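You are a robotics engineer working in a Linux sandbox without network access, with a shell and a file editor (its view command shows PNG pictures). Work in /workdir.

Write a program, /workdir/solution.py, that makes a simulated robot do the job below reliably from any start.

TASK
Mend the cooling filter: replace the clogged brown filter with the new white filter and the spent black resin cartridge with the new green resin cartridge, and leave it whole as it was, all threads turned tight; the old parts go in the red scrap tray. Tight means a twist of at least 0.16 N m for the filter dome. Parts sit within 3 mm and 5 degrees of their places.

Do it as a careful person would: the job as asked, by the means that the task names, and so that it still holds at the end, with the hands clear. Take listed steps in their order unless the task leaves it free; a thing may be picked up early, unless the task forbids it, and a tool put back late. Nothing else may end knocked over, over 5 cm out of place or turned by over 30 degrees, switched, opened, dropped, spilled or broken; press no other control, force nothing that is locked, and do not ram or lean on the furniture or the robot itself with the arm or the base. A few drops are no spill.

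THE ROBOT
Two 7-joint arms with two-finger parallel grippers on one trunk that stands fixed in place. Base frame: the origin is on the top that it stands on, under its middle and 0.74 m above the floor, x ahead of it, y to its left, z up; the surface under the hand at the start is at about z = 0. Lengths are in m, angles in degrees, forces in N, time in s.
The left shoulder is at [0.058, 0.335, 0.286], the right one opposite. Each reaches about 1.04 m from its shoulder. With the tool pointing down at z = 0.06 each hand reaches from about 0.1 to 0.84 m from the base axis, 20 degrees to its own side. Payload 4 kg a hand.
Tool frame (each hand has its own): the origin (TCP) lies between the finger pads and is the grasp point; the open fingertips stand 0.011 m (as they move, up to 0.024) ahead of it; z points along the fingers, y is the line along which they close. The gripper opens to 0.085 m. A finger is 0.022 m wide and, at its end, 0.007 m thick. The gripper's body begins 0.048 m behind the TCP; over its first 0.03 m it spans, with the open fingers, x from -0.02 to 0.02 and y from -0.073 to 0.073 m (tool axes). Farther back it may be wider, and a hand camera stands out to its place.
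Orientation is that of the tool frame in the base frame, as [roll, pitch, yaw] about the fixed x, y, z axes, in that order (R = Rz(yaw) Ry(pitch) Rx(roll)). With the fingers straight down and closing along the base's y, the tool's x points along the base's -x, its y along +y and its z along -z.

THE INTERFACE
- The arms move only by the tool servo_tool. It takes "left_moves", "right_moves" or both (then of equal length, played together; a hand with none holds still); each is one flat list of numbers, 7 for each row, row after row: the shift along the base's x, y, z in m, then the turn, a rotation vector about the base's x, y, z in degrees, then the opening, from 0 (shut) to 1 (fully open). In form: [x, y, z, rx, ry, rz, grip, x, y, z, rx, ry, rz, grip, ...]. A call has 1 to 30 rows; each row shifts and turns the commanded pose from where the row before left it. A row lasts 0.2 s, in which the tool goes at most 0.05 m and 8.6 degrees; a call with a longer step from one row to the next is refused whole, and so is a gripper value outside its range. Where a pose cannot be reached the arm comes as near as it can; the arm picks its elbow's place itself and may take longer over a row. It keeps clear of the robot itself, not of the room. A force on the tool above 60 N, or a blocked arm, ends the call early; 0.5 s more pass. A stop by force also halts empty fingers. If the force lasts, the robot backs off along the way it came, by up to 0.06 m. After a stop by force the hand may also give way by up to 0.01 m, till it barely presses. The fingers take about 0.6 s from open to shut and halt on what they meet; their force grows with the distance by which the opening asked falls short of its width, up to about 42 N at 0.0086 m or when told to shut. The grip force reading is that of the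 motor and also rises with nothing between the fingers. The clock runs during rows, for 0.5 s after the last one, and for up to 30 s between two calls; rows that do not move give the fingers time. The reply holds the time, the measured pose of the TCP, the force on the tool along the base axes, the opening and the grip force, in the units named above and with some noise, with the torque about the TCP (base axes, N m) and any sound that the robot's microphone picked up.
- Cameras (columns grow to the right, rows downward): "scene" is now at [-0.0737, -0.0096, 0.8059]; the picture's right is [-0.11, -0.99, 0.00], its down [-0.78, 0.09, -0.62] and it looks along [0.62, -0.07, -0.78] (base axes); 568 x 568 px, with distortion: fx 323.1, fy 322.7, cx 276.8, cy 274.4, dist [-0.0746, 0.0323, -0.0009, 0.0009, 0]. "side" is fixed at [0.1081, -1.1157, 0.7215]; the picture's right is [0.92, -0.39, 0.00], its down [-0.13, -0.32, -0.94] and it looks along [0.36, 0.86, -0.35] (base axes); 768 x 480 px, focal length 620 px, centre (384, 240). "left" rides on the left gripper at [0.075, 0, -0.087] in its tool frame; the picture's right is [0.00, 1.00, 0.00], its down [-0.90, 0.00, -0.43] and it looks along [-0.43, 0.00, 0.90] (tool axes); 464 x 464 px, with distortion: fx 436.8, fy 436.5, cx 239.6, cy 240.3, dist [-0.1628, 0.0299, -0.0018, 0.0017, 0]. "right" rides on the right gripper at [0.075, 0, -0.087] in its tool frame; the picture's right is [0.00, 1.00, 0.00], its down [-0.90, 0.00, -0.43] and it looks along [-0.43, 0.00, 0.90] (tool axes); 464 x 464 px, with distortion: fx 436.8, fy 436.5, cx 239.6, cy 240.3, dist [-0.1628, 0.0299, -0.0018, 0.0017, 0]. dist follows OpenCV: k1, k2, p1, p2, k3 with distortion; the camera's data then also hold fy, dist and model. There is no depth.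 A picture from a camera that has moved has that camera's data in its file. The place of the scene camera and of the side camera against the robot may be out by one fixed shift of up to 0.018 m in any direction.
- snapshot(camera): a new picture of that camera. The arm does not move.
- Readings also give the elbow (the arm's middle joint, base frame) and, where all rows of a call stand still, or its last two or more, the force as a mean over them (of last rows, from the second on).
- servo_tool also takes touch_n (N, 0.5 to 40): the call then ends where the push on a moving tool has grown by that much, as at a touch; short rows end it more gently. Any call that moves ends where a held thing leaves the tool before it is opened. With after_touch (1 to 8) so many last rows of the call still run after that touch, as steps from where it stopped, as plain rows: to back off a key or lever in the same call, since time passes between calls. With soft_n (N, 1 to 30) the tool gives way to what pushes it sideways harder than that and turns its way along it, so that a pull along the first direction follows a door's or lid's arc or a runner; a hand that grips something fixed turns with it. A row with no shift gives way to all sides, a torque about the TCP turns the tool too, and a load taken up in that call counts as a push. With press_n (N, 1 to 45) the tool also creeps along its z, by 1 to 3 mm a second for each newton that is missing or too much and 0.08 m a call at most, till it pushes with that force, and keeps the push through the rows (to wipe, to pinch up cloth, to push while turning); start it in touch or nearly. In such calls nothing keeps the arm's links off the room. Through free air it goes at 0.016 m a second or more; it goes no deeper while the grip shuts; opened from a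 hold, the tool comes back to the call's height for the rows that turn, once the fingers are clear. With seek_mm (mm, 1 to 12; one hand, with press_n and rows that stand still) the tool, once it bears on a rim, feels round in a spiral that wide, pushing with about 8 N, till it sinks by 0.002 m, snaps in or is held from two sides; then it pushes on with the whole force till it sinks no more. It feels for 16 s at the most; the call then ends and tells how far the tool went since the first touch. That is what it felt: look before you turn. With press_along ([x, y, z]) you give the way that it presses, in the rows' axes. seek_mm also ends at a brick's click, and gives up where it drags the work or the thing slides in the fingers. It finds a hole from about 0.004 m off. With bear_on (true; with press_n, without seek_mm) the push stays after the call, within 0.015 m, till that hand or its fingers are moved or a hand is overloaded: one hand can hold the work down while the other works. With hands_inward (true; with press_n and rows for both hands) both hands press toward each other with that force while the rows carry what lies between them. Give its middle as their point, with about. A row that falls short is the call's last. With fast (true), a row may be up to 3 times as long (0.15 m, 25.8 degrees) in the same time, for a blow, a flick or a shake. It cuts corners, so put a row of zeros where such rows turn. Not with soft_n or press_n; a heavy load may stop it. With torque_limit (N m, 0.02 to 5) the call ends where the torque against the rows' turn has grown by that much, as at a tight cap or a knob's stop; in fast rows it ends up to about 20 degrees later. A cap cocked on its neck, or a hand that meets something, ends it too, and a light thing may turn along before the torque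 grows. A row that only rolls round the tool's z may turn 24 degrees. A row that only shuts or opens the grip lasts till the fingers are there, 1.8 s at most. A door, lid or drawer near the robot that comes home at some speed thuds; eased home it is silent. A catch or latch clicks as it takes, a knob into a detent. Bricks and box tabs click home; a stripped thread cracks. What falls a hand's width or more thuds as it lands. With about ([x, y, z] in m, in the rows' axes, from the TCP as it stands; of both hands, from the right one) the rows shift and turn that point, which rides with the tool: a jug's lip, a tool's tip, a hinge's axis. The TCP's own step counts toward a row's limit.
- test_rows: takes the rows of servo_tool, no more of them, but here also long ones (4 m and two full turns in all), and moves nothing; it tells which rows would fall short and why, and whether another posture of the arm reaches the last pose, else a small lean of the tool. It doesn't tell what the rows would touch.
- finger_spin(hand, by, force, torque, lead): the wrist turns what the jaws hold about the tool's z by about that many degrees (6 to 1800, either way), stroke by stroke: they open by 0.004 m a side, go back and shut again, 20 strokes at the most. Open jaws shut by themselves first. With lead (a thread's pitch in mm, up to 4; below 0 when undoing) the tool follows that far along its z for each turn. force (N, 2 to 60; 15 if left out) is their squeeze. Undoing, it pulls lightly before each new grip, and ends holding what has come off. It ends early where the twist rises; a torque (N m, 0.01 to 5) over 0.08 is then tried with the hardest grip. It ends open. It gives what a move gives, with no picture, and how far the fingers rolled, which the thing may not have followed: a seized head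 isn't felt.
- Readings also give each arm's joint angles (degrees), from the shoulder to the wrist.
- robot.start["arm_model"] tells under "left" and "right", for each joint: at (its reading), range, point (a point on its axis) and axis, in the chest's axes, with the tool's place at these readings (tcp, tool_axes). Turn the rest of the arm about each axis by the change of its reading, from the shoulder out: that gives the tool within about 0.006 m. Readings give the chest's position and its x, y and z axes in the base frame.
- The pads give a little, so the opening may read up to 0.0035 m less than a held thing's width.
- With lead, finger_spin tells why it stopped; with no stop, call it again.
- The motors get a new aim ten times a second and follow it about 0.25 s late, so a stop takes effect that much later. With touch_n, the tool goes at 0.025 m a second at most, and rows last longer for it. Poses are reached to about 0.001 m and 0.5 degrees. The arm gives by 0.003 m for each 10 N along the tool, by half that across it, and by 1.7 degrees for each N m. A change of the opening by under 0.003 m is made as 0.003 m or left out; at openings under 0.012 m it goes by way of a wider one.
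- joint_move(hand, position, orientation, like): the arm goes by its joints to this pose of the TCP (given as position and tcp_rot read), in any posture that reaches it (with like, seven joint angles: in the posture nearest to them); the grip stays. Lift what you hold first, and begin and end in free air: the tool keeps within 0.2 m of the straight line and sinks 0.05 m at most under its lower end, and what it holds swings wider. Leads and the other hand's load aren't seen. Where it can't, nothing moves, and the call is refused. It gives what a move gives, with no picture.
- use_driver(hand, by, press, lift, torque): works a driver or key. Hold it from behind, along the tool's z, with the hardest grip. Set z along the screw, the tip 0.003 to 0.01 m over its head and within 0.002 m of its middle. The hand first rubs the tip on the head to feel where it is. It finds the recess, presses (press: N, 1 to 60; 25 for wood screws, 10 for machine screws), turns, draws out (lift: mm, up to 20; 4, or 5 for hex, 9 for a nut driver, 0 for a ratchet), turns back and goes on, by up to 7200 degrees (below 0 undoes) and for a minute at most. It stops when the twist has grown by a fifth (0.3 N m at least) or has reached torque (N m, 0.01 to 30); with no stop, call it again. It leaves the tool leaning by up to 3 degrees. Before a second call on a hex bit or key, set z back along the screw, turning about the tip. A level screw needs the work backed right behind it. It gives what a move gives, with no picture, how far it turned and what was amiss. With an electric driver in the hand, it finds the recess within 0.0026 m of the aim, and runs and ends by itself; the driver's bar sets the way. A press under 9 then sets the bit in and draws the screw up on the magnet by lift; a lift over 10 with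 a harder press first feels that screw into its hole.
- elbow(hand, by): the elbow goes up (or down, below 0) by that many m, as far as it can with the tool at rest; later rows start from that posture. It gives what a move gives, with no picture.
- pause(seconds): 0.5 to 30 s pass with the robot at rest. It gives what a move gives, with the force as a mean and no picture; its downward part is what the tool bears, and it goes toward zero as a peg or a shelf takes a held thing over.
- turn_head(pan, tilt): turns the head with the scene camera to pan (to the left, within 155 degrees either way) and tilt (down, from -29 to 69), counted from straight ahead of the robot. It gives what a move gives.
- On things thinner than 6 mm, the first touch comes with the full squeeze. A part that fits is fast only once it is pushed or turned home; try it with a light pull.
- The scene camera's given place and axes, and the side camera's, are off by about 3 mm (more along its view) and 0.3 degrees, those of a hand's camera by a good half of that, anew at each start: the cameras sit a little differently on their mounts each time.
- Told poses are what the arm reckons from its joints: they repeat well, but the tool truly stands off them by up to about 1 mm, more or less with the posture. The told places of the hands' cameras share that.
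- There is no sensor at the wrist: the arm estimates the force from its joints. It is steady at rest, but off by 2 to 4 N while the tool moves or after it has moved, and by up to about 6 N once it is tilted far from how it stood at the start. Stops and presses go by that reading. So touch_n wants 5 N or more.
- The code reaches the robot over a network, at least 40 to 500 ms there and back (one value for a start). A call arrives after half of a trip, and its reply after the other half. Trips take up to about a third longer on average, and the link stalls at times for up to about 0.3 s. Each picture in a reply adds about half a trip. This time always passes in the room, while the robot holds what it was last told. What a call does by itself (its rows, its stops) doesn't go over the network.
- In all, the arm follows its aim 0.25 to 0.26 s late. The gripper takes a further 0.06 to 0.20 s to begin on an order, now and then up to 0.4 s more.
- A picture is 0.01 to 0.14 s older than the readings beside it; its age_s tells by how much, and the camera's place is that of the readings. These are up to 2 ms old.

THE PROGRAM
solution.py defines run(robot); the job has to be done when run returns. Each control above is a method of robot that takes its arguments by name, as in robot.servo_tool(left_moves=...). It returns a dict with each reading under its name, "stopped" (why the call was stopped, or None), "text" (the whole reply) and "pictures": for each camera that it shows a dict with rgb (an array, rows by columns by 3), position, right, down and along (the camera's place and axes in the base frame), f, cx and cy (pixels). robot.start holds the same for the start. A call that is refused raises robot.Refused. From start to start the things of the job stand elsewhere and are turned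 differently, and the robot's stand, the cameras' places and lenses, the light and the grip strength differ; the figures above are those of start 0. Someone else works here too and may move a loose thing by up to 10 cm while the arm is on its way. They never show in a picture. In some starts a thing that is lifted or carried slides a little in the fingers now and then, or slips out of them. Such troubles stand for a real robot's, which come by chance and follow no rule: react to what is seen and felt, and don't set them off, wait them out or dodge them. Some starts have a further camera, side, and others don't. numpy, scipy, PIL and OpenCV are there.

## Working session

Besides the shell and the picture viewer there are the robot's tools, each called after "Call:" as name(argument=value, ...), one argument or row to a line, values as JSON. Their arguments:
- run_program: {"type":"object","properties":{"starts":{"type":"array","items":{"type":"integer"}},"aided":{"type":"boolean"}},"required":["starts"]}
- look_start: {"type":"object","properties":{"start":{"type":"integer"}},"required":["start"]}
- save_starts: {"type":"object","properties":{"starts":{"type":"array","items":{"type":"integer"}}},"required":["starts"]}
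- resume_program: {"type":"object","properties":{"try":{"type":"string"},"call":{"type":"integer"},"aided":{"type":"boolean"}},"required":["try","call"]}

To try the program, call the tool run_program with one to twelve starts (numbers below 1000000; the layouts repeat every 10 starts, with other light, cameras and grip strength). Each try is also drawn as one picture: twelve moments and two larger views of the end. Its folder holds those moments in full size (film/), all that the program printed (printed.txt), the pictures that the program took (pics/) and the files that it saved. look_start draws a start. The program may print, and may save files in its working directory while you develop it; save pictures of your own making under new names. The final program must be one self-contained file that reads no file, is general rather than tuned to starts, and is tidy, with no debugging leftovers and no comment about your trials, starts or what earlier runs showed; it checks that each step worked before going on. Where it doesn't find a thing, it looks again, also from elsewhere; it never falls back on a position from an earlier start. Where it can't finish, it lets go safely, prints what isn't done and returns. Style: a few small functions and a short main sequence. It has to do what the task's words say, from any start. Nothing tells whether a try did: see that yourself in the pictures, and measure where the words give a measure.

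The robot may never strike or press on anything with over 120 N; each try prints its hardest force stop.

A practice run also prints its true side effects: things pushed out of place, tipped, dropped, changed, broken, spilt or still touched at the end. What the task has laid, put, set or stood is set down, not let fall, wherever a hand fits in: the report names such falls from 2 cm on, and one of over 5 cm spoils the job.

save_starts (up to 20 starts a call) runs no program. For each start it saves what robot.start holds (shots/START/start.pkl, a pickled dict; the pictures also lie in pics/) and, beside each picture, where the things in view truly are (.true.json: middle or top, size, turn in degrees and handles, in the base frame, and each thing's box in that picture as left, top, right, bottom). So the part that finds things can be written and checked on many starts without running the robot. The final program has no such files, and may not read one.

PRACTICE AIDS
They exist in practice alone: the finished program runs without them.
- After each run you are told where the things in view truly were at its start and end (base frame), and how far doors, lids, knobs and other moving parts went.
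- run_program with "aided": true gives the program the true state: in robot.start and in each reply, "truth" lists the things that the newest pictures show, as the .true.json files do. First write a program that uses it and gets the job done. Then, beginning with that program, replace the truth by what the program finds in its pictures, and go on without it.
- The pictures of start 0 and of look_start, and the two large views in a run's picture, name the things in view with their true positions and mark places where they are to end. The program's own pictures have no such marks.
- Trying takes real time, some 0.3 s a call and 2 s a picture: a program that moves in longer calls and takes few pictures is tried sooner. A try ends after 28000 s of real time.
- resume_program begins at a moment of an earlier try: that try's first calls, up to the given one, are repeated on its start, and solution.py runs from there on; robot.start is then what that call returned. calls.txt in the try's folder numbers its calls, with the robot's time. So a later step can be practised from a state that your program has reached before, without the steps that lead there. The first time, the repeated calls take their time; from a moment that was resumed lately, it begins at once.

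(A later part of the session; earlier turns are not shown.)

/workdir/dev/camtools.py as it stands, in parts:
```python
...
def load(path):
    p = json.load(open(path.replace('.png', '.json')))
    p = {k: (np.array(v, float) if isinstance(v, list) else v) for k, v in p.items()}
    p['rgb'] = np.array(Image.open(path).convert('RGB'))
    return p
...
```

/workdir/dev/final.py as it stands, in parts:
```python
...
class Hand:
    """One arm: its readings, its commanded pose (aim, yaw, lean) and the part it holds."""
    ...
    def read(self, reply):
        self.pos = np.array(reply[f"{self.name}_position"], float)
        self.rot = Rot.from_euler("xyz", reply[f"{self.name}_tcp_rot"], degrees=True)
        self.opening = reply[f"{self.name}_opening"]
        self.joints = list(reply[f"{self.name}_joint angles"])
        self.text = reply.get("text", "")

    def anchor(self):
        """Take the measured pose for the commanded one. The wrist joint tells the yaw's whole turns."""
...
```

Call:
run_program(
  starts=[20,228,2041,3152,4263,5374,6485,7596,8607,9718,10829,11930],
)

```text
start 20: the program ran to its end; ended at 797 s after 492 calls; force stops 0; side effects: none; picture: runs/030_start20/film.png
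truly, at the start (base frame, m): cooling filter block middle [0.486, -0.047, 0.074], turned 112.0 degrees; new white filter middle [0.466, -0.336, 0.047], turned 68.0 degrees; new green resin cartridge middle [0.493, -0.269, 0.047], turned 68.0 degrees; filter dome middle [0.501, -0.105, 0.095], turned 112.0 degrees; filter dome middle [0.455, 0.006, 0.095], turned 112.0 degrees; yellow locking bar middle [0.478, -0.05, 0.148], turned 112.0 degrees; clogged brown filter middle [0.501, -0.105, 0.081], turned 112.0 degrees; spent black resin cartridge middle [0.455, 0.006, 0.081], turned 112.0 degrees; red scrap tray top [0.516, 0.221, 0.004], turned 91.0 degrees; spares tray middle [0.48, -0.302, 0.007], turned 68.0 degrees; red scrap tray middle [0.516, 0.221, 0.018], turned 91.0 degrees; cooling filter leaflet middle [0.17, -0.056, 0.133], turned 87.0 degrees
truly, at the end (base frame, m): cooling filter block middle [0.485, -0.047, 0.074], turned 112.0 degrees; new white filter middle [0.5, -0.106, 0.081], turned 90.0 degrees; new green resin cartridge middle [0.455, 0.006, 0.081], turned 94.0 degrees; filter dome middle [0.5, -0.106, 0.095], turned -168.0 degrees; filter dome middle [0.456, 0.006, 0.095], turned -15.0 degrees; yellow locking bar middle [0.478, -0.05, 0.148], turned 112.0 degrees; clogged brown filter middle [0.515, 0.265, 0.047], turned 90.0 degrees; spent black resin cartridge middle [0.516, 0.176, 0.047], turned 89.0 degrees; red scrap tray top [0.516, 0.22, 0.004], turned 91.0 degrees; spares tray middle [0.48, -0.302, 0.007], turned 68.0 degrees; red scrap tray middle [0.516, 0.22, 0.018], turned 91.0 degrees
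The cooling filter is mended.

start 228: the program ran to its end; ended at 837 s after 497 calls; force stops 0; side effects: none; picture: runs/030_start228/film.png
truly, at the start (base frame, m): cooling filter block middle [0.453, -0.095, 0.074], turned 99.0 degrees; new white filter middle [0.539, -0.374, 0.047], turned 95.0 degrees; new green resin cartridge middle [0.532, -0.303, 0.047], turned 95.0 degrees; filter dome middle [0.455, -0.155, 0.095], turned 99.0 degrees; filter dome middle [0.436, -0.037, 0.095], turned 99.0 degrees; yellow locking bar middle [0.445, -0.096, 0.148], turned 99.0 degrees; clogged brown filter middle [0.455, -0.155, 0.081], turned 99.0 degrees; spent black resin cartridge middle [0.436, -0.037, 0.081], turned 99.0 degrees; red scrap tray top [0.536, 0.214, 0.004], turned 91.0 degrees; spares tray middle [0.536, -0.338, 0.007], turned 95.0 degrees; cooling filter leaflet middle [0.174, -0.021, 0.133], turned 92.0 degrees; red scrap tray middle [0.536, 0.214, 0.018], turned 91.0 degrees
truly, at the end (base frame, m): cooling filter block middle [0.452, -0.095, 0.074], turned 99.0 degrees; new white filter middle [0.453, -0.155, 0.081], turned 105.0 degrees; new green resin cartridge middle [0.434, -0.036, 0.081], turned 104.0 degrees; filter dome middle [0.453, -0.155, 0.095], turned 170.0 degrees; filter dome middle [0.434, -0.037, 0.095], turned -38.0 degrees; yellow locking bar middle [0.444, -0.096, 0.148], turned 99.0 degrees; clogged brown filter middle [0.534, 0.259, 0.047], turned 90.0 degrees; spent black resin cartridge middle [0.535, 0.167, 0.047], turned 97.0 degrees; red scrap tray top [0.536, 0.214, 0.004], turned 91.0 degrees; spares tray middle [0.536, -0.338, 0.007], turned 95.0 degrees; red scrap tray middle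 [0.536, 0.214, 0.018], turned 91.0 degrees
The cooling filter is mended.

start 2041: the program ran to its end; ended at 793 s after 493 calls; force stops 0; side effects: none; picture: runs/030_start2041/film.png
truly, at the start (base frame, m): cooling filter block middle [0.508, 0.051, 0.074], turned 65.0 degrees; new white filter middle [0.491, -0.268, 0.047], turned 110.0 degrees; new green resin cartridge middle [0.467, -0.2, 0.047], turned 110.0 degrees; filter dome middle [0.475, 0.0, 0.095], turned 65.0 degrees; filter dome middle [0.527, 0.108, 0.095], turned 65.0 degrees; yellow locking bar middle [0.501, 0.054, 0.148], turned 65.0 degrees; clogged brown filter middle [0.475, 0.0, 0.081], turned 65.0 degrees; spent black resin cartridge middle [0.527, 0.108, 0.081], turned 65.0 degrees; red scrap tray top [0.488, 0.308, 0.004], turned 80.0 degrees; red scrap tray middle [0.488, 0.308, 0.018], turned 80.0 degrees; cooling filter leaflet middle [0.178, -0.02, 0.133], turned 90.0 degrees; spares tray middle [0.479, -0.234, 0.007], turned 110.0 degrees
truly, at the end (base frame, m): cooling filter block middle [0.509, 0.05, 0.074], turned 65.0 degrees; new white filter middle [0.476, -0.001, 0.081], turned 85.0 degrees; new green resin cartridge middle [0.527, 0.109, 0.081], turned 84.0 degrees; filter dome middle [0.476, 0.0, 0.095], turned 99.0 degrees; filter dome middle [0.527, 0.108, 0.095], turned -110.0 degrees; yellow locking bar middle [0.501, 0.054, 0.148], turned 65.0 degrees; clogged brown filter middle [0.495, 0.354, 0.047], turned 80.0 degrees; spent black resin cartridge middle [0.48, 0.265, 0.047], turned 80.0 degrees; red scrap tray top [0.488, 0.308, 0.004], turned 80.0 degrees; red scrap tray middle [0.488, 0.308, 0.018], turned 80.0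 degrees; spares tray middle [0.479, -0.234, 0.007], turned 110.0 degrees
The cooling filter is mended.

start 3152: the program ran to its end; ended at 830 s after 522 calls; force stops 0; side effects: none; picture: runs/030_start3152/film.png
truly, at the start (base frame, m): cooling filter block middle [0.481, -0.067, 0.074], turned 56.0 degrees; new white filter middle [0.438, -0.368, 0.047], turned 96.0 degrees; new green resin cartridge middle [0.43, -0.296, 0.047], turned 96.0 degrees; filter dome middle [0.441, -0.112, 0.095], turned 56.0 degrees; filter dome middle [0.507, -0.012, 0.095], turned 56.0 degrees; yellow locking bar middle [0.474, -0.062, 0.148], turned 56.0 degrees; clogged brown filter middle [0.441, -0.112, 0.081], turned 56.0 degrees; spent black resin cartridge middle [0.507, -0.012, 0.081], turned 56.0 degrees; red scrap tray top [0.503, 0.22, 0.004], turned 112.0 degrees; spares tray middle [0.434, -0.332, 0.007], turned 96.0 degrees; red scrap tray middle [0.503, 0.22, 0.018], turned 112.0 degrees; cooling filter leaflet middle [0.176, -0.028, 0.133], turned 93.0 degrees
truly, at the end (base frame, m): cooling filter block middle [0.479, -0.066, 0.074], turned 56.0 degrees; new white filter middle [0.438, -0.111, 0.081], turned 62.0 degrees; new green resin cartridge middle [0.505, -0.011, 0.081], turned 63.0 degrees; filter dome middle [0.439, -0.112, 0.095], turned 84.0 degrees; filter dome middle [0.506, -0.012, 0.095], turned -126.0 degrees; yellow locking bar middle [0.472, -0.062, 0.148], turned 57.0 degrees; clogged brown filter middle [0.486, 0.263, 0.047], turned 111.0 degrees; spent black resin cartridge middle [0.52, 0.18, 0.047], turned 112.0 degrees; red scrap tray top [0.503, 0.22, 0.004], turned 112.0 degrees; spares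 tray middle [0.434, -0.332, 0.007], turned 96.0 degrees; red scrap tray middle [0.503, 0.22, 0.018], turned 112.0 degrees
The cooling filter is mended.

start 4263: the program ran to its end; ended at 957 s after 500 calls; force stops 0; side effects: none; picture: runs/030_start4263/film.png
truly, at the start (base frame, m): cooling filter block middle [0.472, 0.068, 0.074], turned 97.0 degrees; new white filter middle [0.527, -0.225, 0.047], turned 103.0 degrees; new green resin cartridge middle [0.511, -0.155, 0.047], turned 103.0 degrees; filter dome middle [0.472, 0.007, 0.095], turned 97.0 degrees; filter dome middle [0.457, 0.126, 0.095], turned 97.0 degrees; yellow locking bar middle [0.465, 0.067, 0.148], turned 97.0 degrees; clogged brown filter middle [0.472, 0.007, 0.081], turned 97.0 degrees; spent black resin cartridge middle [0.457, 0.126, 0.081], turned 97.0 degrees; red scrap tray top [0.446, 0.311, 0.004], turned 87.0 degrees; red scrap tray middle [0.446, 0.311, 0.018], turned 87.0 degrees; spares tray middle [0.519, -0.19, 0.007], turned 103.0 degrees; cooling filter leaflet middle [0.171, 0.054, 0.133], turned 89.0 degrees
truly, at the end (base frame, m): cooling filter block middle [0.471, 0.068, 0.074], turned 98.0 degrees; new white filter middle [0.471, 0.007, 0.081], turned 111.0 degrees; new green resin cartridge middle [0.454, 0.126, 0.081], turned 109.0 degrees; filter dome middle [0.472, 0.007, 0.095], turned 173.0 degrees; filter dome middle [0.455, 0.126, 0.095], turned -44.0 degrees; yellow locking bar middle [0.463, 0.067, 0.148], turned 98.0 degrees; clogged brown filter middle [0.449, 0.357, 0.047], turned 87.0 degrees; spent black resin cartridge middle [0.443, 0.266, 0.047], turned 90.0 degrees; red scrap tray top [0.446, 0.311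, 0.004], turned 87.0 degrees; red scrap tray middle [0.446, 0.311, 0.018], turned 87.0 degrees; spares tray middle [0.519, -0.19, 0.007], turned 103.0 degrees
The cooling filter is mended.

start 5374: the program ran to its end; ended at 48 s after 35 calls; force stops 0; side effects: none; picture: runs/030_start5374/film.png
truly, at the start (base frame, m): cooling filter block middle [0.455, 0.029, 0.074], turned 92.0 degrees; new white filter middle [0.502, -0.248, 0.047], turned 85.0 degrees; new green resin cartridge middle [0.508, -0.176, 0.047], turned 85.0 degrees; filter dome middle [0.45, -0.031, 0.095], turned 92.0 degrees; filter dome middle [0.445, 0.089, 0.095], turned 92.0 degrees; yellow locking bar middle [0.447, 0.029, 0.148], turned 92.0 degrees; clogged brown filter middle [0.45, -0.031, 0.081], turned 92.0 degrees; spent black resin cartridge middle [0.445, 0.089, 0.081], turned 92.0 degrees; red scrap tray top [0.436, 0.318, 0.004], turned 98.0 degrees; spares tray middle [0.505, -0.212, 0.007], turned 85.0 degrees; cooling filter leaflet middle [0.176, -0.043, 0.133], turned 91.0 degrees; red scrap tray middle [0.436, 0.318, 0.018], turned 98.0 degrees
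truly, at the end (base frame, m): cooling filter block middle [0.455, 0.029, 0.074], turned 92.0 degrees; new white filter middle [0.502, -0.248, 0.047], turned 85.0 degrees; new green resin cartridge middle [0.508, -0.176, 0.047], turned 85.0 degrees; filter dome middle [0.45, -0.031, 0.095], turned 92.0 degrees; filter dome middle [0.445, 0.089, 0.095], turned 92.0 degrees; yellow locking bar middle [0.447, 0.029, 0.148], turned 92.0 degrees; clogged brown filter middle [0.45, -0.031, 0.081], turned 92.0 degrees; spent black resin cartridge middle [0.445, 0.089, 0.081], turned 92.0 degrees; red scrap tray top [0.436, 0.318, 0.004], turned 98.0 degrees; spares tray middle [0.505, -0.212, 0.007], turned 85.0 degrees; cooling filter leaflet middle [0.176, -0.043, 0.133], turned 91.0 degrees; red scrap tray middle [0.436, 0.318, 0.018], turned 98.0 degrees
Stopped: the left hand can't get to [0.45 0.03 0.32]. Not done: find the filter block; take off the locking bar; unscrew the domes; replace the filter; replace the resin cartridge; screw the domes on tight; put the locking bar back.

start 6485: the program ran to its end; ended at 879 s after 490 calls; force stops 0; side effects: none; picture: runs/030_start6485/film.png
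truly, at the start (base frame, m): cooling filter block middle [0.485, 0.007, 0.074], turned 71.0 degrees; new white filter middle [0.481, -0.279, 0.047], turned 78.0 degrees; new green resin cartridge middle [0.496, -0.209, 0.047], turned 78.0 degrees; filter dome middle [0.458, -0.047, 0.095], turned 71.0 degrees; filter dome middle [0.497, 0.067, 0.095], turned 71.0 degrees; yellow locking bar middle [0.478, 0.01, 0.148], turned 71.0 degrees; clogged brown filter middle [0.458, -0.047, 0.081], turned 71.0 degrees; spent black resin cartridge middle [0.497, 0.067, 0.081], turned 71.0 degrees; red scrap tray top [0.503, 0.33, 0.004], turned 63.0 degrees; red scrap tray middle [0.503, 0.33, 0.018], turned 63.0 degrees; cooling filter leaflet middle [0.171, 0.017, 0.133], turned 86.0 degrees; spares tray middle [0.488, -0.244, 0.007], turned 78.0 degrees
truly, at the end (base frame, m): cooling filter block middle [0.485, 0.007, 0.074], turned 71.0 degrees; new white filter middle [0.457, -0.047, 0.081], turned 59.0 degrees; new green resin cartridge middle [0.496, 0.067, 0.081], turned 59.0 degrees; filter dome middle [0.458, -0.047, 0.095], turned 112.0 degrees; filter dome middle [0.497, 0.067, 0.095], turned -98.0 degrees; yellow locking bar middle [0.477, 0.01, 0.148], turned 71.0 degrees; clogged brown filter middle [0.524, 0.369, 0.047], turned 62.0 degrees; spent black resin cartridge middle [0.483, 0.29, 0.047], turned 62.0 degrees; red scrap tray top [0.503, 0.33, 0.004], turned 63.0 degrees; red scrap tray middle [0.503, 0.33, 0.018], turned 63.0 degrees; spares tray middle [0.488, -0.244, 0.007], turned 78.0 degrees
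The cooling filter is mended.

start 7596: the program ran to its end; ended at 816 s after 502 calls; force stops 0; side effects: none; picture: runs/030_start7596/film.png
truly, at the start (base frame, m): cooling filter block middle [0.491, -0.026, 0.074], turned 96.0 degrees; new white filter middle [0.53, -0.328, 0.047], turned 109.0 degrees; new green resin cartridge middle [0.507, -0.26, 0.047], turned 109.0 degrees; filter dome middle [0.49, -0.087, 0.095], turned 96.0 degrees; filter dome middle [0.477, 0.033, 0.095], turned 96.0 degrees; yellow locking bar middle [0.484, -0.027, 0.148], turned 96.0 degrees; clogged brown filter middle [0.49, -0.087, 0.081], turned 96.0 degrees; spent black resin cartridge middle [0.477, 0.033, 0.081], turned 96.0 degrees; red scrap tray top [0.542, 0.227, 0.004], turned 102.0 degrees; red scrap tray middle [0.542, 0.227, 0.018], turned 102.0 degrees; cooling filter leaflet middle [0.177, -0.003, 0.133], turned 88.0 degrees; spares tray middle [0.518, -0.294, 0.007], turned 109.0 degrees
truly, at the end (base frame, m): cooling filter block middle [0.492, -0.026, 0.074], turned 96.0 degrees; new white filter middle [0.49, -0.087, 0.081], turned 115.0 degrees; new green resin cartridge middle [0.477, 0.033, 0.081], turned 115.0 degrees; filter dome middle [0.49, -0.086, 0.095], turned 162.0 degrees; filter dome middle [0.477, 0.033, 0.095], turned -47.0 degrees; yellow locking bar middle [0.484, -0.027, 0.148], turned 96.0 degrees; clogged brown filter middle [0.531, 0.271, 0.047], turned 102.0 degrees; spent black resin cartridge middle [0.552, 0.183, 0.047], turned 102.0 degrees; red scrap tray top [0.542, 0.227, 0.004], turned 102.0 degrees; spares tray middle [0.518, -0.294, 0.007], turned 109.0 degrees; red scrap tray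 middle [0.542, 0.227, 0.018], turned 102.0 degrees
The cooling filter is mended.

start 8607: the program ran to its end; ended at 1009 s after 497 calls; force stops 0; side effects: none; picture: runs/030_start8607/film.png
truly, at the start (base frame, m): cooling filter block middle [0.474, 0.065, 0.074], turned 108.0 degrees; new white filter middle [0.496, -0.241, 0.047], turned 102.0 degrees; new green resin cartridge middle [0.481, -0.171, 0.047], turned 102.0 degrees; filter dome middle [0.485, 0.006, 0.095], turned 108.0 degrees; filter dome middle [0.448, 0.12, 0.095], turned 108.0 degrees; yellow locking bar middle [0.466, 0.063, 0.148], turned 108.0 degrees; clogged brown filter middle [0.485, 0.006, 0.081], turned 108.0 degrees; spent black resin cartridge middle [0.448, 0.12, 0.081], turned 108.0 degrees; red scrap tray top [0.498, 0.327, 0.004], turned 104.0 degrees; red scrap tray middle [0.498, 0.327, 0.018], turned 104.0 degrees; cooling filter leaflet middle [0.176, 0.022, 0.133], turned 95.0 degrees; spares tray middle [0.488, -0.206, 0.007], turned 102.0 degrees
truly, at the end (base frame, m): cooling filter block middle [0.474, 0.065, 0.074], turned 108.0 degrees; new white filter middle [0.485, 0.005, 0.081], turned 120.0 degrees; new green resin cartridge middle [0.447, 0.12, 0.081], turned 120.0 degrees; filter dome middle [0.485, 0.005, 0.095], turned -172.0 degrees; filter dome middle [0.447, 0.119, 0.095], turned -24.0 degrees; yellow locking bar middle [0.466, 0.062, 0.148], turned 108.0 degrees; clogged brown filter middle [0.487, 0.37, 0.047], turned 99.0 degrees; spent black resin cartridge middle [0.51, 0.281, 0.047], turned 104.0 degrees; red scrap tray top [0.498, 0.327, 0.004], turned 104.0 degrees; red scrap tray middle [0.498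, 0.327, 0.018], turned 104.0 degrees; spares tray middle [0.488, -0.206, 0.007], turned 102.0 degrees
The cooling filter is mended.

start 9718: the program ran to its end; ended at 800 s after 494 calls; force stops 0; side effects: none; picture: runs/030_start9718/film.png
truly, at the start (base frame, m): cooling filter block middle [0.453, -0.095, 0.074], turned 99.0 degrees; new white filter middle [0.539, -0.374, 0.047], turned 95.0 degrees; new green resin cartridge middle [0.532, -0.303, 0.047], turned 95.0 degrees; filter dome middle [0.455, -0.155, 0.095], turned 99.0 degrees; filter dome middle [0.436, -0.037, 0.095], turned 99.0 degrees; yellow locking bar middle [0.445, -0.096, 0.148], turned 99.0 degrees; clogged brown filter middle [0.455, -0.155, 0.081], turned 99.0 degrees; spent black resin cartridge middle [0.436, -0.037, 0.081], turned 99.0 degrees; red scrap tray top [0.536, 0.214, 0.004], turned 91.0 degrees; spares tray middle [0.536, -0.338, 0.007], turned 95.0 degrees; red scrap tray middle [0.536, 0.214, 0.018], turned 91.0 degrees; cooling filter leaflet middle [0.174, -0.021, 0.133], turned 92.0 degrees
truly, at the end (base frame, m): cooling filter block middle [0.452, -0.095, 0.074], turned 99.0 degrees; new white filter middle [0.454, -0.156, 0.081], turned 104.0 degrees; new green resin cartridge middle [0.434, -0.037, 0.081], turned 104.0 degrees; filter dome middle [0.454, -0.156, 0.095], turned 169.0 degrees; filter dome middle [0.435, -0.037, 0.095], turned -45.0 degrees; yellow locking bar middle [0.444, -0.097, 0.148], turned 99.0 degrees; clogged brown filter middle [0.537, 0.259, 0.047], turned 90.0 degrees; spent black resin cartridge middle [0.535, 0.169, 0.047], turned 91.0 degrees; red scrap tray top [0.536, 0.214, 0.004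], turned 91.0 degrees; spares tray middle [0.536, -0.338, 0.007], turned 95.0 degrees; red scrap tray middle [0.536, 0.214, 0.018], turned 91.0 degrees
The cooling filter is mended.

start 10829: the program ran to its end; ended at 290 s after 184 calls; force stops 0; side effects: cf dome0 is still touched; picture: runs/030_start10829/film.png
truly, at the start (base frame, m): cooling filter block middle [0.493, -0.09, 0.074], turned 56.0 degrees; new white filter middle [0.488, -0.365, 0.047], turned 80.0 degrees; new green resin cartridge middle [0.501, -0.294, 0.047], turned 80.0 degrees; filter dome middle [0.453, -0.135, 0.095], turned 56.0 degrees; filter dome middle [0.519, -0.035, 0.095], turned 56.0 degrees; yellow locking bar middle [0.486, -0.085, 0.148], turned 56.0 degrees; clogged brown filter middle [0.453, -0.135, 0.081], turned 56.0 degrees; spent black resin cartridge middle [0.519, -0.035, 0.081], turned 56.0 degrees; red scrap tray top [0.441, 0.199, 0.004], turned 64.0 degrees; red scrap tray middle [0.441, 0.199, 0.018], turned 64.0 degrees; spares tray middle [0.494, -0.329, 0.007], turned 80.0 degrees; cooling filter leaflet middle [0.178, -0.043, 0.133], turned 94.0 degrees
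truly, at the end (base frame, m): cooling filter block middle [0.493, -0.09, 0.074], turned 56.0 degrees; new white filter middle [0.488, -0.365, 0.047], turned 80.0 degrees; new green resin cartridge middle [0.501, -0.294, 0.047], turned 80.0 degrees; filter dome middle [0.42, -0.38, 0.258], turned 164.0 degrees; filter dome middle [0.519, -0.036, 0.095], turned 57.0 degrees; yellow locking bar middle [0.339, -0.4, 0.017], turned 90.0 degrees; clogged brown filter middle [0.453, -0.136, 0.081], turned 56.0 degrees; spent black resin cartridge middle [0.519, -0.036, 0.081], turned 56.0 degrees; spares tray middle [0.494, -0.329, 0.007], turned 80.0 degrees; red scrap tray middle [0.441, 0.199, 0.018], turned 64.0 degrees
Stopped: the right hand can't get to [ 0.35 -0.03  0.16]. Not done: unscrew the domes; replace the filter; replace the resin cartridge; screw the domes on tight; put the locking bar back.

start 11930: the program ran to its end; ended at 838 s after 500 calls; force stops 0; side effects: none; picture: runs/030_start11930/film.png
truly, at the start (base frame, m): cooling filter block middle [0.486, -0.047, 0.074], turned 112.0 degrees; new white filter middle [0.466, -0.336, 0.047], turned 68.0 degrees; new green resin cartridge middle [0.493, -0.269, 0.047], turned 68.0 degrees; filter dome middle [0.501, -0.105, 0.095], turned 112.0 degrees; filter dome middle [0.455, 0.006, 0.095], turned 112.0 degrees; yellow locking bar middle [0.478, -0.05, 0.148], turned 112.0 degrees; clogged brown filter middle [0.501, -0.105, 0.081], turned 112.0 degrees; spent black resin cartridge middle [0.455, 0.006, 0.081], turned 112.0 degrees; red scrap tray top [0.516, 0.221, 0.004], turned 91.0 degrees; red scrap tray middle [0.516, 0.221, 0.018], turned 91.0 degrees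; spares tray middle [0.48, -0.302, 0.007], turned 68.0 degrees; cooling filter leaflet middle [0.17, -0.056, 0.133], turned 87.0 degrees
truly, at the end (base frame, m): cooling filter block middle [0.487, -0.047, 0.074], turned 113.0 degrees; new white filter middle [0.503, -0.105, 0.081], turned 91.0 degrees; new green resin cartridge middle [0.455, 0.006, 0.081], turned 91.0 degrees; filter dome middle [0.503, -0.105, 0.095], turned -166.0 degrees; filter dome middle [0.456, 0.005, 0.095], turned -14.0 degrees; yellow locking bar middle [0.479, -0.05, 0.148], turned 113.0 degrees; clogged brown filter middle [0.514, 0.266, 0.047], turned 90.0 degrees; spent black resin cartridge middle [0.514, 0.174, 0.047], turned 90.0 degrees; red scrap tray top [0.516, 0.22, 0.004], turned 91.0 degrees; spares tray middle [0.48, -0.302, 0.007], turned 68.0 degrees; red scrap tray middle [0.516, 0.22, 0.018], turned 91.0 degrees
The cooling filter is mended.
```

```bash
cd /workdir && tail -14 runs/030_start5374/trace.txt | cut -c1-260; echo; tail -22 runs/030_start10829/trace.txt | cut -c1-260; echo; for d in runs/030_*; do echo "$d $(grep -c 'move retried' $d/trace.txt)"; done; grep -h 'move retried' runs/030_*/trace.txt | cut -c1-220
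```

```text
   9.8   = find(filter block) [0.4477 0.0282 0.151  2.3794] q 1.0 pic 2
  29.6 < calibrate(R filter block) None [ 0.4184 -0.38    0.3192] 0.0 0.0852 ([0.5, 0.0, -0.2], -0.02, [-53, 14, -57, 95, 13, 78, 174])
  29.6 > calibrate(L filter block)
  34.0   = unwind(L) None [0.4499 0.3505 0.3794] 44.8 0.0852 ([0.1, -0.7, 0.3], 0.23, [122, -33, 86, 83, 33, 98, 104])
  38.3      ? move retried left 3 [0.4077 0.0273 0.34  ] [0.4103 0.036  0.3423] (np.float64(2.277452016282705), 0) ([0.7, 0.5, 0.0], 0.13, [175, -40, 94, 78, 41, 96, 102])
  38.3   = find(filter block) [0.4494 0.0289 0.151  2.5424] q 1.0 pic 8
  41.5      ? move retried left 3 [0.4494 0.0289 0.32  ] [0.4229 0.0359 0.3379] (np.float64(2.5424142280622624),) ([-0.4, 0.4, 0.1], 0.07, [175, -42, 94, 77, 42, 96, 103])
  41.5 !! calibrate(L filter block) Stuck("the left hand can't get to [0.45 0.03 0.32]")
  41.5 > let_go(L)
  45.6      ? move retried left 3 [0.4228 0.0359 0.38  ] [0.4244 0.0369 0.3544] () ([0.0, 0.1, 0.3], 0.29, [175, -40, 96, 74, 40, 97, 105])
  45.6   !! unwind(L) Stuck("the left hand can't get to [0.42 0.04 0.38]")
  45.6 < let_go(L) None [0.4244 0.0369 0.3544] 4.5 0.0624 ([0.0, 0.1, 0.3], 0.29, [175, -40, 96, 74, 40, 97, 105])
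  45.6 > let_go(R)
  48.0 < let_go(R) None [ 0.4202 -0.3798  0.3204] 0.0 0.0624 ([1.5, 0.5, -0.5], -0.1, [-53, 15, -57, 94, 12, 78, 174])

 233.0     = feel(R 0.18) False [ 0.4526 -0.1357  0.1796] -35.0 0.0395 ([1.9, -1.9, -0.2], -0.05, [161, -67, 80, 101, 66, 95, 60])
 233.0     = loosen(dome R) None [ 0.4526 -0.1357  0.1796] -35.0 0.0395 ([1.9, -1.9, -0.2], -0.05, [161, -67, 80, 101, 66, 95, 60])
 234.8   < take(R dome) None [ 0.4524 -0.1367  0.2799] -35.0 0.0395 ([2.4, -2.6, -1.8], 0.12, [159, -54, 80, 90, 54, 98, 69])
 239.3   = unwind(R) None [ 0.4503 -0.3499  0.38  ] -45.0 0.0395 ([1.7, -1.9, -0.3], 0.16, [122, -35, 84, 83, 35, 100, 102])
 241.6   = bare_spot(R) [ 0.3479 -0.0317  0.113   0.    ] [ 0.369  -0.1201  0.3403] 0.0 0.0395 ([2.7, -1.0, -1.4], 0.17, [155, -36, 82, 93, 35, 92, 107])
 246.0   = unwind(R) None [ 0.4495 -0.3506  0.3799] -45.2 0.0395 ([2.2, -1.0, -0.5], 0.11, [122, -34, 85, 83, 34, 99, 103])
 254.9   = feel(R 0.158) False [ 0.3487 -0.0317  0.215 ] 0.0 0.0395 ([1.8, -2.2, 0.2], 0.21, [175, -50, 90, 102, 51, 82, 85])
 254.9   = in_hand(R) [ 0.3487 -0.0317  0.2099  0.    ] [ 0.3487 -0.0317  0.215 ] 0.0 0.0395 ([1.8, -2.2, 0.2], 0.21, [175, -50, 90, 102, 51, 82, 85]) q 0.59 pic 28
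 257.8      ? move retried right 3 [ 0.3479 -0.0317  0.158 ] [ 0.3509 -0.0331  0.1958] (np.float64(0.0),) ([1.9, -2.2, -0.9], 0.12, [175, -52, 91, 104, 53, 80, 84])
 257.8   !! lower(R [ 0.3479 -0.0317  0.113   0.    ]) Stuck("the right hand can't get to [ 0.35 -0.03  0.16]")
 257.8 !! bring(R dome) Stuck("the right hand can't get to [ 0.35 -0.03  0.16]")
 257.8 > let_go(R)
 257.8   > set_down(R)
 263.3     = unwind(R) None [ 0.4493 -0.3499  0.3791] -45.3 0.0395 ([1.7, -1.1, -0.9], -0.03, [122, -32, 87, 83, 32, 98, 104])
 265.6     = bare_spot(R ()) [ 0.3481 -0.0338  0.113   0.    ] [ 0.3699 -0.1205  0.3393] 0.0 0.0395 ([2.4, -2.6, 0.6], 0.08, [154, -33, 84, 93, 33, 91, 110])
 269.9     = unwind(R) None [ 0.4496 -0.3506  0.3796] -45.2 0.0395 ([1.5, -0.8, -0.8], 0.14, [121, -33, 86, 83, 33, 98, 104])
 279.3     = feel(R 0.015) False [ 0.3505 -0.0362  0.1759] 0.0 0.0395 ([1.8, -1.4, 0.4], 0.14, [176, -51, 95, 106, 53, 75, 84])
 279.3   !! set_down(R) Stuck("the dome can't be set down")
 285.0   = unwind(R) None [ 0.4499 -0.3505  0.3795] -45.1 0.0395 ([1.6, -2.3, -1.4], 0.17, [122, -35, 83, 83, 36, 100, 101])
 287.2 < let_go(R) None [ 0.4195 -0.3802  0.3197] 0.0 0.0395 ([1.7, -2.7, -0.2], 0.05, [116, -48, 70, 97, 45, 100, 134])
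 287.2 > let_go(L)
 289.5 < let_go(L) None [0.4203 0.3803 0.3203] 0.0 0.0619 ([0.8, 1.8, 0.1], 0.0, [-57, 17, -63, 94, 15, 78, 172])

runs/030_start10829 6
runs/030_start11930 1
runs/030_start20 0
runs/030_start2041 0
runs/030_start228 0
runs/030_start3152 0
runs/030_start4263 1
runs/030_start5374 3
runs/030_start6485 1
runs/030_start7596 0
runs/030_start8607 0
runs/030_start9718 0
  10.5      ? move retried right 3 [0.42 0.   0.34] [ 0.4251 -0.0405  0.3458] (np.float64(0.0), 0) ([1.3, -2.6, 0.9], -0.1, [175, -44, 89, 75, 46, 100, 99])
  13.2      ? move retried right 3 [ 0.4251 -0.0405  0.38  ] [ 0.4274 -0.0424  0.3657] () ([1.0, -2.3, 1.3], 0.0, [175, -40, 95, 72, 40, 99, 104])
  15.9      ? move retried right 3 [ 0.4274 -0.0424  0.38  ] [ 0.4291 -0.0434  0.374 ] () ([1.0, -1.9, 0.8], 0.08, [175, -39, 96, 71, 39, 100, 105])
  18.4      ? move retried right 3 [ 0.4291 -0.0434  0.38  ] [ 0.4301 -0.0455  0.376 ] () ([0.7, -1.8, 0.9], 0.13, [175, -40, 93, 70, 42, 102, 104])
 109.7    ? move retried left 1 [0.5511 0.0526 0.1192] [0.5509 0.0517 0.1191] () ([3.2, 3.3, -4.7], -0.4, [-21, 76, -47, 72, -23, 67, 119])
 257.8      ? move retried right 3 [ 0.3479 -0.0317  0.158 ] [ 0.3509 -0.0331  0.1958] (np.float64(0.0),) ([1.9, -2.2, -0.9], 0.12, [175, -52, 91, 104, 53, 80, 84])
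 234.2        ? move retried left 1 [0.4559 0.0057 0.1568] [0.4565 0.0055 0.1566] (np.float64(67.27319872288803),) ([-1.3, -0.4, -1.2], -0.07, [32, 36, -12, 86, 8, 59, 67])
 263.4        ? move retried left 1 [0.4566 0.1262 0.1565] [0.4566 0.1267 0.1567] (np.float64(52.42559059068047),) ([2.0, 2.1, -0.3], -0.05, [16, 29, -16, 99, 10, 53, 92])
  38.3      ? move retried left 3 [0.4077 0.0273 0.34  ] [0.4103 0.036  0.3423] (np.float64(2.277452016282705), 0) ([0.7, 0.5, 0.0], 0.13, [175, -40, 94, 78, 41, 96, 102])
  41.5      ? move retried left 3 [0.4494 0.0289 0.32  ] [0.4229 0.0359 0.3379] (np.float64(2.5424142280622624),) ([-0.4, 0.4, 0.1], 0.07, [175, -42, 94, 77, 42, 96, 103])
  45.6      ? move retried left 3 [0.4228 0.0359 0.38  ] [0.4244 0.0369 0.3544] () ([0.0, 0.1, 0.3], 0.29, [175, -40, 96, 74, 40, 97, 105])
 243.7        ? move retried left 1 [0.4975 0.0659 0.1565] [0.4981 0.0662 0.1573] (np.float64(25.756936779161567),) ([1.1, 0.5, -2.3], -0.04, [7, 42, -42, 85, 30, 64, 99])
```

```bash
cd /workdir && tail -8 runs/030_start5374/calls.txt | cut -c1-400; echo; sed -n '165,184p' runs/030_start10829/calls.txt | cut -c1-260
```

```text
28 40.6 s servo_tool
29 41.5 s servo_tool
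30 42.9 s servo_tool
31 43.8 s servo_tool
32 44.7 s servo_tool
33 45.6 s servo_tool
34 46.9 s servo_tool
35 48.0 s servo_tool

165 257.0 s servo_tool
166 257.8 s servo_tool
167 259.9 s servo_tool
168 262.5 s servo_tool
169 263.3 s joint_move
170 265.6 s servo_tool
171 265.7 s snapshot
172 266.8 s servo_tool
173 269.1 s servo_tool
174 269.9 s joint_move
175 272.6 s servo_tool
176 273.6 s servo_tool
177 277.8 s servo_tool
178 279.3 s servo_tool
179 281.3 s servo_tool
180 283.9 s servo_tool
181 285.0 s joint_move
182 287.2 s servo_tool
183 288.6 s servo_tool
184 289.5 s servo_tool
```

Call:
save_starts(
  starts=[5374,10829,301,302,303,304,305,306,307,308,309,310,311,312,313,314,315,316,317,318],
)

```text
shots/5374: start.pkl, pics/000_scene.true.json, pics/000_right.true.json, pics/000_left.true.json, pics/000_side.true.json
shots/10829: start.pkl, pics/000_scene.true.json, pics/000_right.true.json, pics/000_left.true.json, pics/000_side.true.json
shots/301: start.pkl, pics/000_scene.true.json, pics/000_right.true.json, pics/000_left.true.json, pics/000_side.true.json
shots/302: start.pkl, pics/000_scene.true.json, pics/000_right.true.json, pics/000_left.true.json, pics/000_side.true.json
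shots/303: start.pkl, pics/000_scene.true.json, pics/000_right.true.json, pics/000_left.true.json, pics/000_side.true.json
shots/304: start.pkl, pics/000_scene.true.json, pics/000_right.true.json, pics/000_left.true.json, pics/000_side.true.json
shots/305: start.pkl, pics/000_scene.true.json, pics/000_right.true.json, pics/000_left.true.json, pics/000_side.true.json
shots/306: start.pkl, pics/000_scene.true.json, pics/000_right.true.json, pics/000_left.true.json, pics/000_side.true.json
shots/307: start.pkl, pics/000_scene.true.json, pics/000_right.true.json, pics/000_left.true.json, pics/000_side.true.json
shots/308: start.pkl, pics/000_scene.true.json, pics/000_right.true.json, pics/000_left.true.json, pics/000_side.true.json
shots/309: start.pkl, pics/000_scene.true.json, pics/000_right.true.json, pics/000_left.true.json, pics/000_side.true.json
shots/310: start.pkl, pics/000_scene.true.json, pics/000_right.true.json, pics/000_left.true.json, pics/000_side.true.json
shots/311: start.pkl, pics/000_scene.true.json, pics/000_right.true.json, pics/000_left.true.json, pics/000_side.true.json
shots/312: start.pkl, pics/000_scene.true.json, pics/000_right.true.json, pics/000_left.true.json, pics/000_side.true.json
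shots/313: start.pkl, pics/000_scene.true.json, pics/000_right.true.json, pics/000_left.true.json, pics/000_side.true.json
shots/314: start.pkl, pics/000_scene.true.json, pics/000_right.true.json, pics/000_left.true.json, pics/000_side.true.json
shots/315: start.pkl, pics/000_scene.true.json, pics/000_right.true.json, pics/000_left.true.json, pics/000_side.true.json
shots/316: start.pkl, pics/000_scene.true.json, pics/000_right.true.json, pics/000_left.true.json, pics/000_side.true.json
shots/317: start.pkl, pics/000_scene.true.json, pics/000_right.true.json, pics/000_left.true.json, pics/000_side.true.json
shots/318: start.pkl, pics/000_scene.true.json, pics/000_right.true.json, pics/000_left.true.json, pics/000_side.true.json
```

```bash
cd /workdir && python3 - <<'EOF'
import pickle,glob,numpy as np
for f in sorted(glob.glob('shots/*/start.pkl'),key=lambda s:int(s.split('/')[1])):
    s=pickle.load(open(f,'rb'))
    print(f.split('/')[1].rjust(6), *[str(np.round(s[h+'_joint angles']).astype(int).tolist()).ljust(36)+str(np.round(s[h+'_position'],2).tolist()).ljust(20) for h in('left','right')])
m=s['arm_model']['left']
print([ (j['range']) for j in (m['joints'] if 'joints' in m else m)] if isinstance(m,dict) else m)
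EOF
```

```text
     0 [-17, 22, -61, 82, 19, 87, 137]     [0.43, 0.16, 0.35]   [-37, 19, -75, 88, 18, 87, 142]     [0.4, -0.22, 0.36]  
     1 [-3, 10, -27, 89, 5, 82, 156]       [0.41, 0.2, 0.35]    [-7, 18, -44, 81, 12, 86, 144]      [0.43, -0.16, 0.36] 
     2 [13, 19, -22, 80, 7, 83, 144]       [0.44, 0.12, 0.33]   [-40, 31, -78, 83, 30, 90, 143]     [0.46, -0.28, 0.34] 
     3 [-4, 8, -24, 98, 4, 74, 160]        [0.4, 0.23, 0.31]    [0, 20, -39, 84, 13, 80, 141]       [0.44, -0.14, 0.32] 
     4 [-47, 38, -90, 92, 38, 88, 136]     [0.45, 0.31, 0.31]   [22, 12, -20, 88, 4, 81, 138]       [0.37, -0.09, 0.34] 
     5 [14, 3, -18, 93, 1, 85, 148]        [0.34, 0.16, 0.37]   [-2, 19, -40, 83, 12, 83, 143]      [0.44, -0.15, 0.34] 
     6 [-3, 12, -30, 85, 6, 84, 152]       [0.42, 0.19, 0.36]   [-22, 19, -58, 90, 16, 80, 142]     [0.42, -0.19, 0.32] 
     7 [58, 26, 83, 103, -27, 75, -148]    [0.43, 0.33, 0.27]   [32, 15, -11, 87, 3, 78, 136]       [0.37, -0.06, 0.32] 
     8 [19, 23, -21, 75, 8, 84, 141]       [0.45, 0.08, 0.33]   [-34, 34, -71, 90, 32, 79, 140]     [0.48, -0.26, 0.28] 
     9 [7, 22, -31, 88, 12, 73, 140]       [0.44, 0.12, 0.28]   [-39, 29, -76, 81, 28, 91, 146]     [0.46, -0.28, 0.36] 
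    10 [3, 23, -36, 90, 14, 72, 139]       [0.44, 0.13, 0.27]   [-32, 21, -72, 89, 20, 84, 139]     [0.41, -0.21, 0.34] 
    11 [-45, 31, -92, 98, 31, 84, 129]     [0.39, 0.24, 0.31]   [8, 23, -33, 84, 12, 77, 139]       [0.45, -0.11, 0.3]  
    12 [11, 24, -31, 82, 12, 77, 138]      [0.45, 0.09, 0.29]   [-37, 34, -73, 91, 33, 80, 140]     [0.47, -0.27, 0.28] 
    13 [-48, 37, -86, 95, 37, 84, 138]     [0.45, 0.31, 0.29]   [4, 23, -35, 89, 14, 73, 139]       [0.44, -0.12, 0.27] 
    14 [-11, 10, -35, 89, 6, 83, 155]      [0.41, 0.21, 0.35]   [1, 22, -38, 88, 14, 74, 139]       [0.44, -0.13, 0.28] 
    15 [-9, 17, -40, 97, 12, 70, 146]      [0.42, 0.19, 0.27]   [6, 24, -34, 89, 14, 72, 139]       [0.44, -0.12, 0.27] 
    16 [-3, 15, -32, 91, 8, 77, 149]       [0.42, 0.18, 0.31]   [-26, 32, -68, 80, 30, 87, 141]     [0.49, -0.23, 0.32] 
    17 [-42, 34, -73, 81, 32, 88, 152]     [0.5, 0.34, 0.32]    [-1, 20, -40, 81, 13, 84, 141]      [0.44, -0.14, 0.34] 
    18 [28, 12, -14, 86, 3, 82, 138]       [0.37, 0.08, 0.34]   [-35, 33, -74, 86, 32, 85, 141]     [0.48, -0.26, 0.31] 
    19 [7, 20, -30, 83, 10, 80, 142]       [0.44, 0.13, 0.32]   [-45, 36, -86, 89, 36, 88, 139]     [0.45, -0.3, 0.31]  
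   301 [-20, 26, -48, 87, 20, 75, 149]     [0.49, 0.24, 0.28]   [19, 22, -19, 78, 7, 81, 142]       [0.45, -0.09, 0.32] 
   302 [7, 20, -29, 86, 10, 77, 143]       [0.44, 0.13, 0.3]    [-40, 18, -76, 87, 18, 88, 144]     [0.4, -0.23, 0.37]  
   303 [39, 25, 66, 80, -23, 89, -155]     [0.5, 0.35, 0.35]    [36, 15, -7, 80, 2, 85, 137]        [0.37, -0.05, 0.35] 
   304 [-46, 30, -92, 99, 30, 83, 130]     [0.39, 0.24, 0.31]   [3, 19, -35, 80, 11, 84, 143]       [0.44, -0.14, 0.34] 
   305 [-13, 7, -32, 92, 4, 82, 160]       [0.39, 0.23, 0.35]   [1, 20, -36, 89, 12, 75, 142]       [0.44, -0.14, 0.29] 
   306 [-1, 21, -38, 93, 13, 71, 141]      [0.43, 0.15, 0.27]   [-23, 29, -58, 84, 25, 80, 144]     [0.49, -0.23, 0.3]  
   307 [-40, 26, -72, 82, 25, 89, 150]     [0.46, 0.29, 0.35]   [12, 35, -29, 65, 16, 84, 142]      [0.54, -0.09, 0.29] 
   308 [4, 18, -31, 86, 10, 78, 145]       [0.44, 0.14, 0.31]   [-43, 32, -82, 85, 32, 90, 143]     [0.46, -0.29, 0.34] 
   309 [15, 8, -24, 89, 4, 83, 141]        [0.36, 0.12, 0.36]   [-39, 38, -80, 91, 37, 83, 136]     [0.47, -0.27, 0.28] 
   310 [-1, 14, -31, 88, 8, 79, 149]       [0.42, 0.18, 0.33]   [-20, 19, -58, 85, 16, 85, 142]     [0.42, -0.18, 0.35] 
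   311 [125, -32, 74, 95, 31, 95, 128]     [0.38, 0.25, 0.36]   [21, 10, -19, 89, 4, 82, 139]       [0.36, -0.1, 0.34]  
   312 [7, 23, -33, 85, 13, 76, 139]       [0.45, 0.11, 0.29]   [-20, 18, -58, 84, 16, 86, 142]     [0.42, -0.18, 0.36] 
   313 [-11, 8, -32, 90, 4, 83, 159]       [0.4, 0.23, 0.36]    [0, 19, -36, 85, 11, 79, 143]       [0.44, -0.15, 0.32] 
   314 [-18, 25, -43, 90, 17, 72, 153]     [0.48, 0.25, 0.27]   [7, 24, -32, 89, 13, 72, 139]       [0.45, -0.12, 0.27] 
   315 [-34, 25, -66, 80, 23, 90, 150]     [0.47, 0.27, 0.36]   [5, 22, -35, 83, 12, 79, 140]       [0.44, -0.12, 0.31] 
   316 [2, 14, -27, 92, 7, 76, 151]        [0.42, 0.18, 0.31]   [-10, 17, -46, 82, 12, 86, 144]     [0.43, -0.17, 0.36] 
   317 [27, 27, 52, 77, -21, 86, -156]     [0.53, 0.37, 0.32]   [18, 23, -21, 76, 8, 83, 141]       [0.45, -0.08, 0.33] 
   318 [10, 23, -28, 87, 11, 72, 140]      [0.45, 0.11, 0.27]   [-30, 29, -66, 81, 27, 86, 145]     [0.48, -0.25, 0.33] 
  5374 [126, -30, 78, 96, 30, 91, 130]     [0.39, 0.25, 0.35]   [9, 24, -33, 83, 13, 77, 138]       [0.45, -0.1, 0.29]  
 10829 [-5, 18, -41, 82, 12, 85, 144]      [0.43, 0.16, 0.35]   [124, -28, 78, 95, 28, 91, 133]     [0.39, -0.25, 0.36] Traceback (most recent call last):
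  File "<stdin>", line 6, in <module>
TypeError: string indices must be integers, not 'str'
```

```bash
cd /workdir/dev && cat > exp3.py <<'EOF'

def run(robot):
    for name in ("left", "right"):
        h = Hand(robot, name)
        print(name, np.round(h.joints), round(h.yaw))
        try:
            r = robot.joint_move(hand=name, position=[0.42, h.side * 0.38, 0.34], orientation=[180, 0, 180], like=[-55, 30, -85, 92, 30, 90, 150])
            h.read(r); h.anchor()
            print("  ->", np.round(h.joints), np.round(h.pos, 3), round(h.yaw), r["time"], r["stopped"], [l for l in r["text"].split("\n") if not l.startswith(("left_", "right_", "chest", "head", "time", "truth"))])
        except robot.Refused as e:
            print("  refused", e)
EOF
cat final.py exp3.py > ../solution.py; cd ..; python3 - <<'EOF'
import pickle
s=pickle.load(open('shots/0/start.pkl','rb'))
m=s['arm_model']['left']
print(m.keys())
print(str(m)[:900])
EOF
```

```text
dict_keys(['at', 'range', 'point', 'axis', 'slides', 'tcp', 'tool_axes'])
{'at': [-17.18, 22.15, -61.1, 82.04, 19.3, 86.98, 136.94], 'range': [[-175.0, 175.0], [-126.0, 126.0], [-175.0, 175.0], [2.0, 145.0], [-175.0, 175.0], [-117.0, 117.0], [-175.0, 175.0]], 'point': [[0.06, 0.33, -0.1283], [0.0584, 0.3351, 0.0], [0.1323, 0.3646, 0.1949], [0.204, 0.3836, 0.3919], [0.352, 0.237, 0.3831], [0.4292, 0.1646, 0.3775], [0.4291, 0.1644, 0.2101]], 'axis': [[0.0, 0.0, -1.0], [-0.2953, 0.9554, 0.0], [0.3602, 0.1113, 0.9262], [0.632, 0.7012, -0.33], [0.7294, -0.6821, -0.0522], [0.683, 0.7304, 0.0], [0.0003, -0.0003, -1.0]], 'slides': [False, False, False, False, False, False, False], 'tcp': [0.4292, 0.1644, 0.068], 'tool_axes': [[-1.0, 0.0003, -0.0003], [0.0003, 1.0, -0.0003], [0.0003, -0.0003, -1.0]]}
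```

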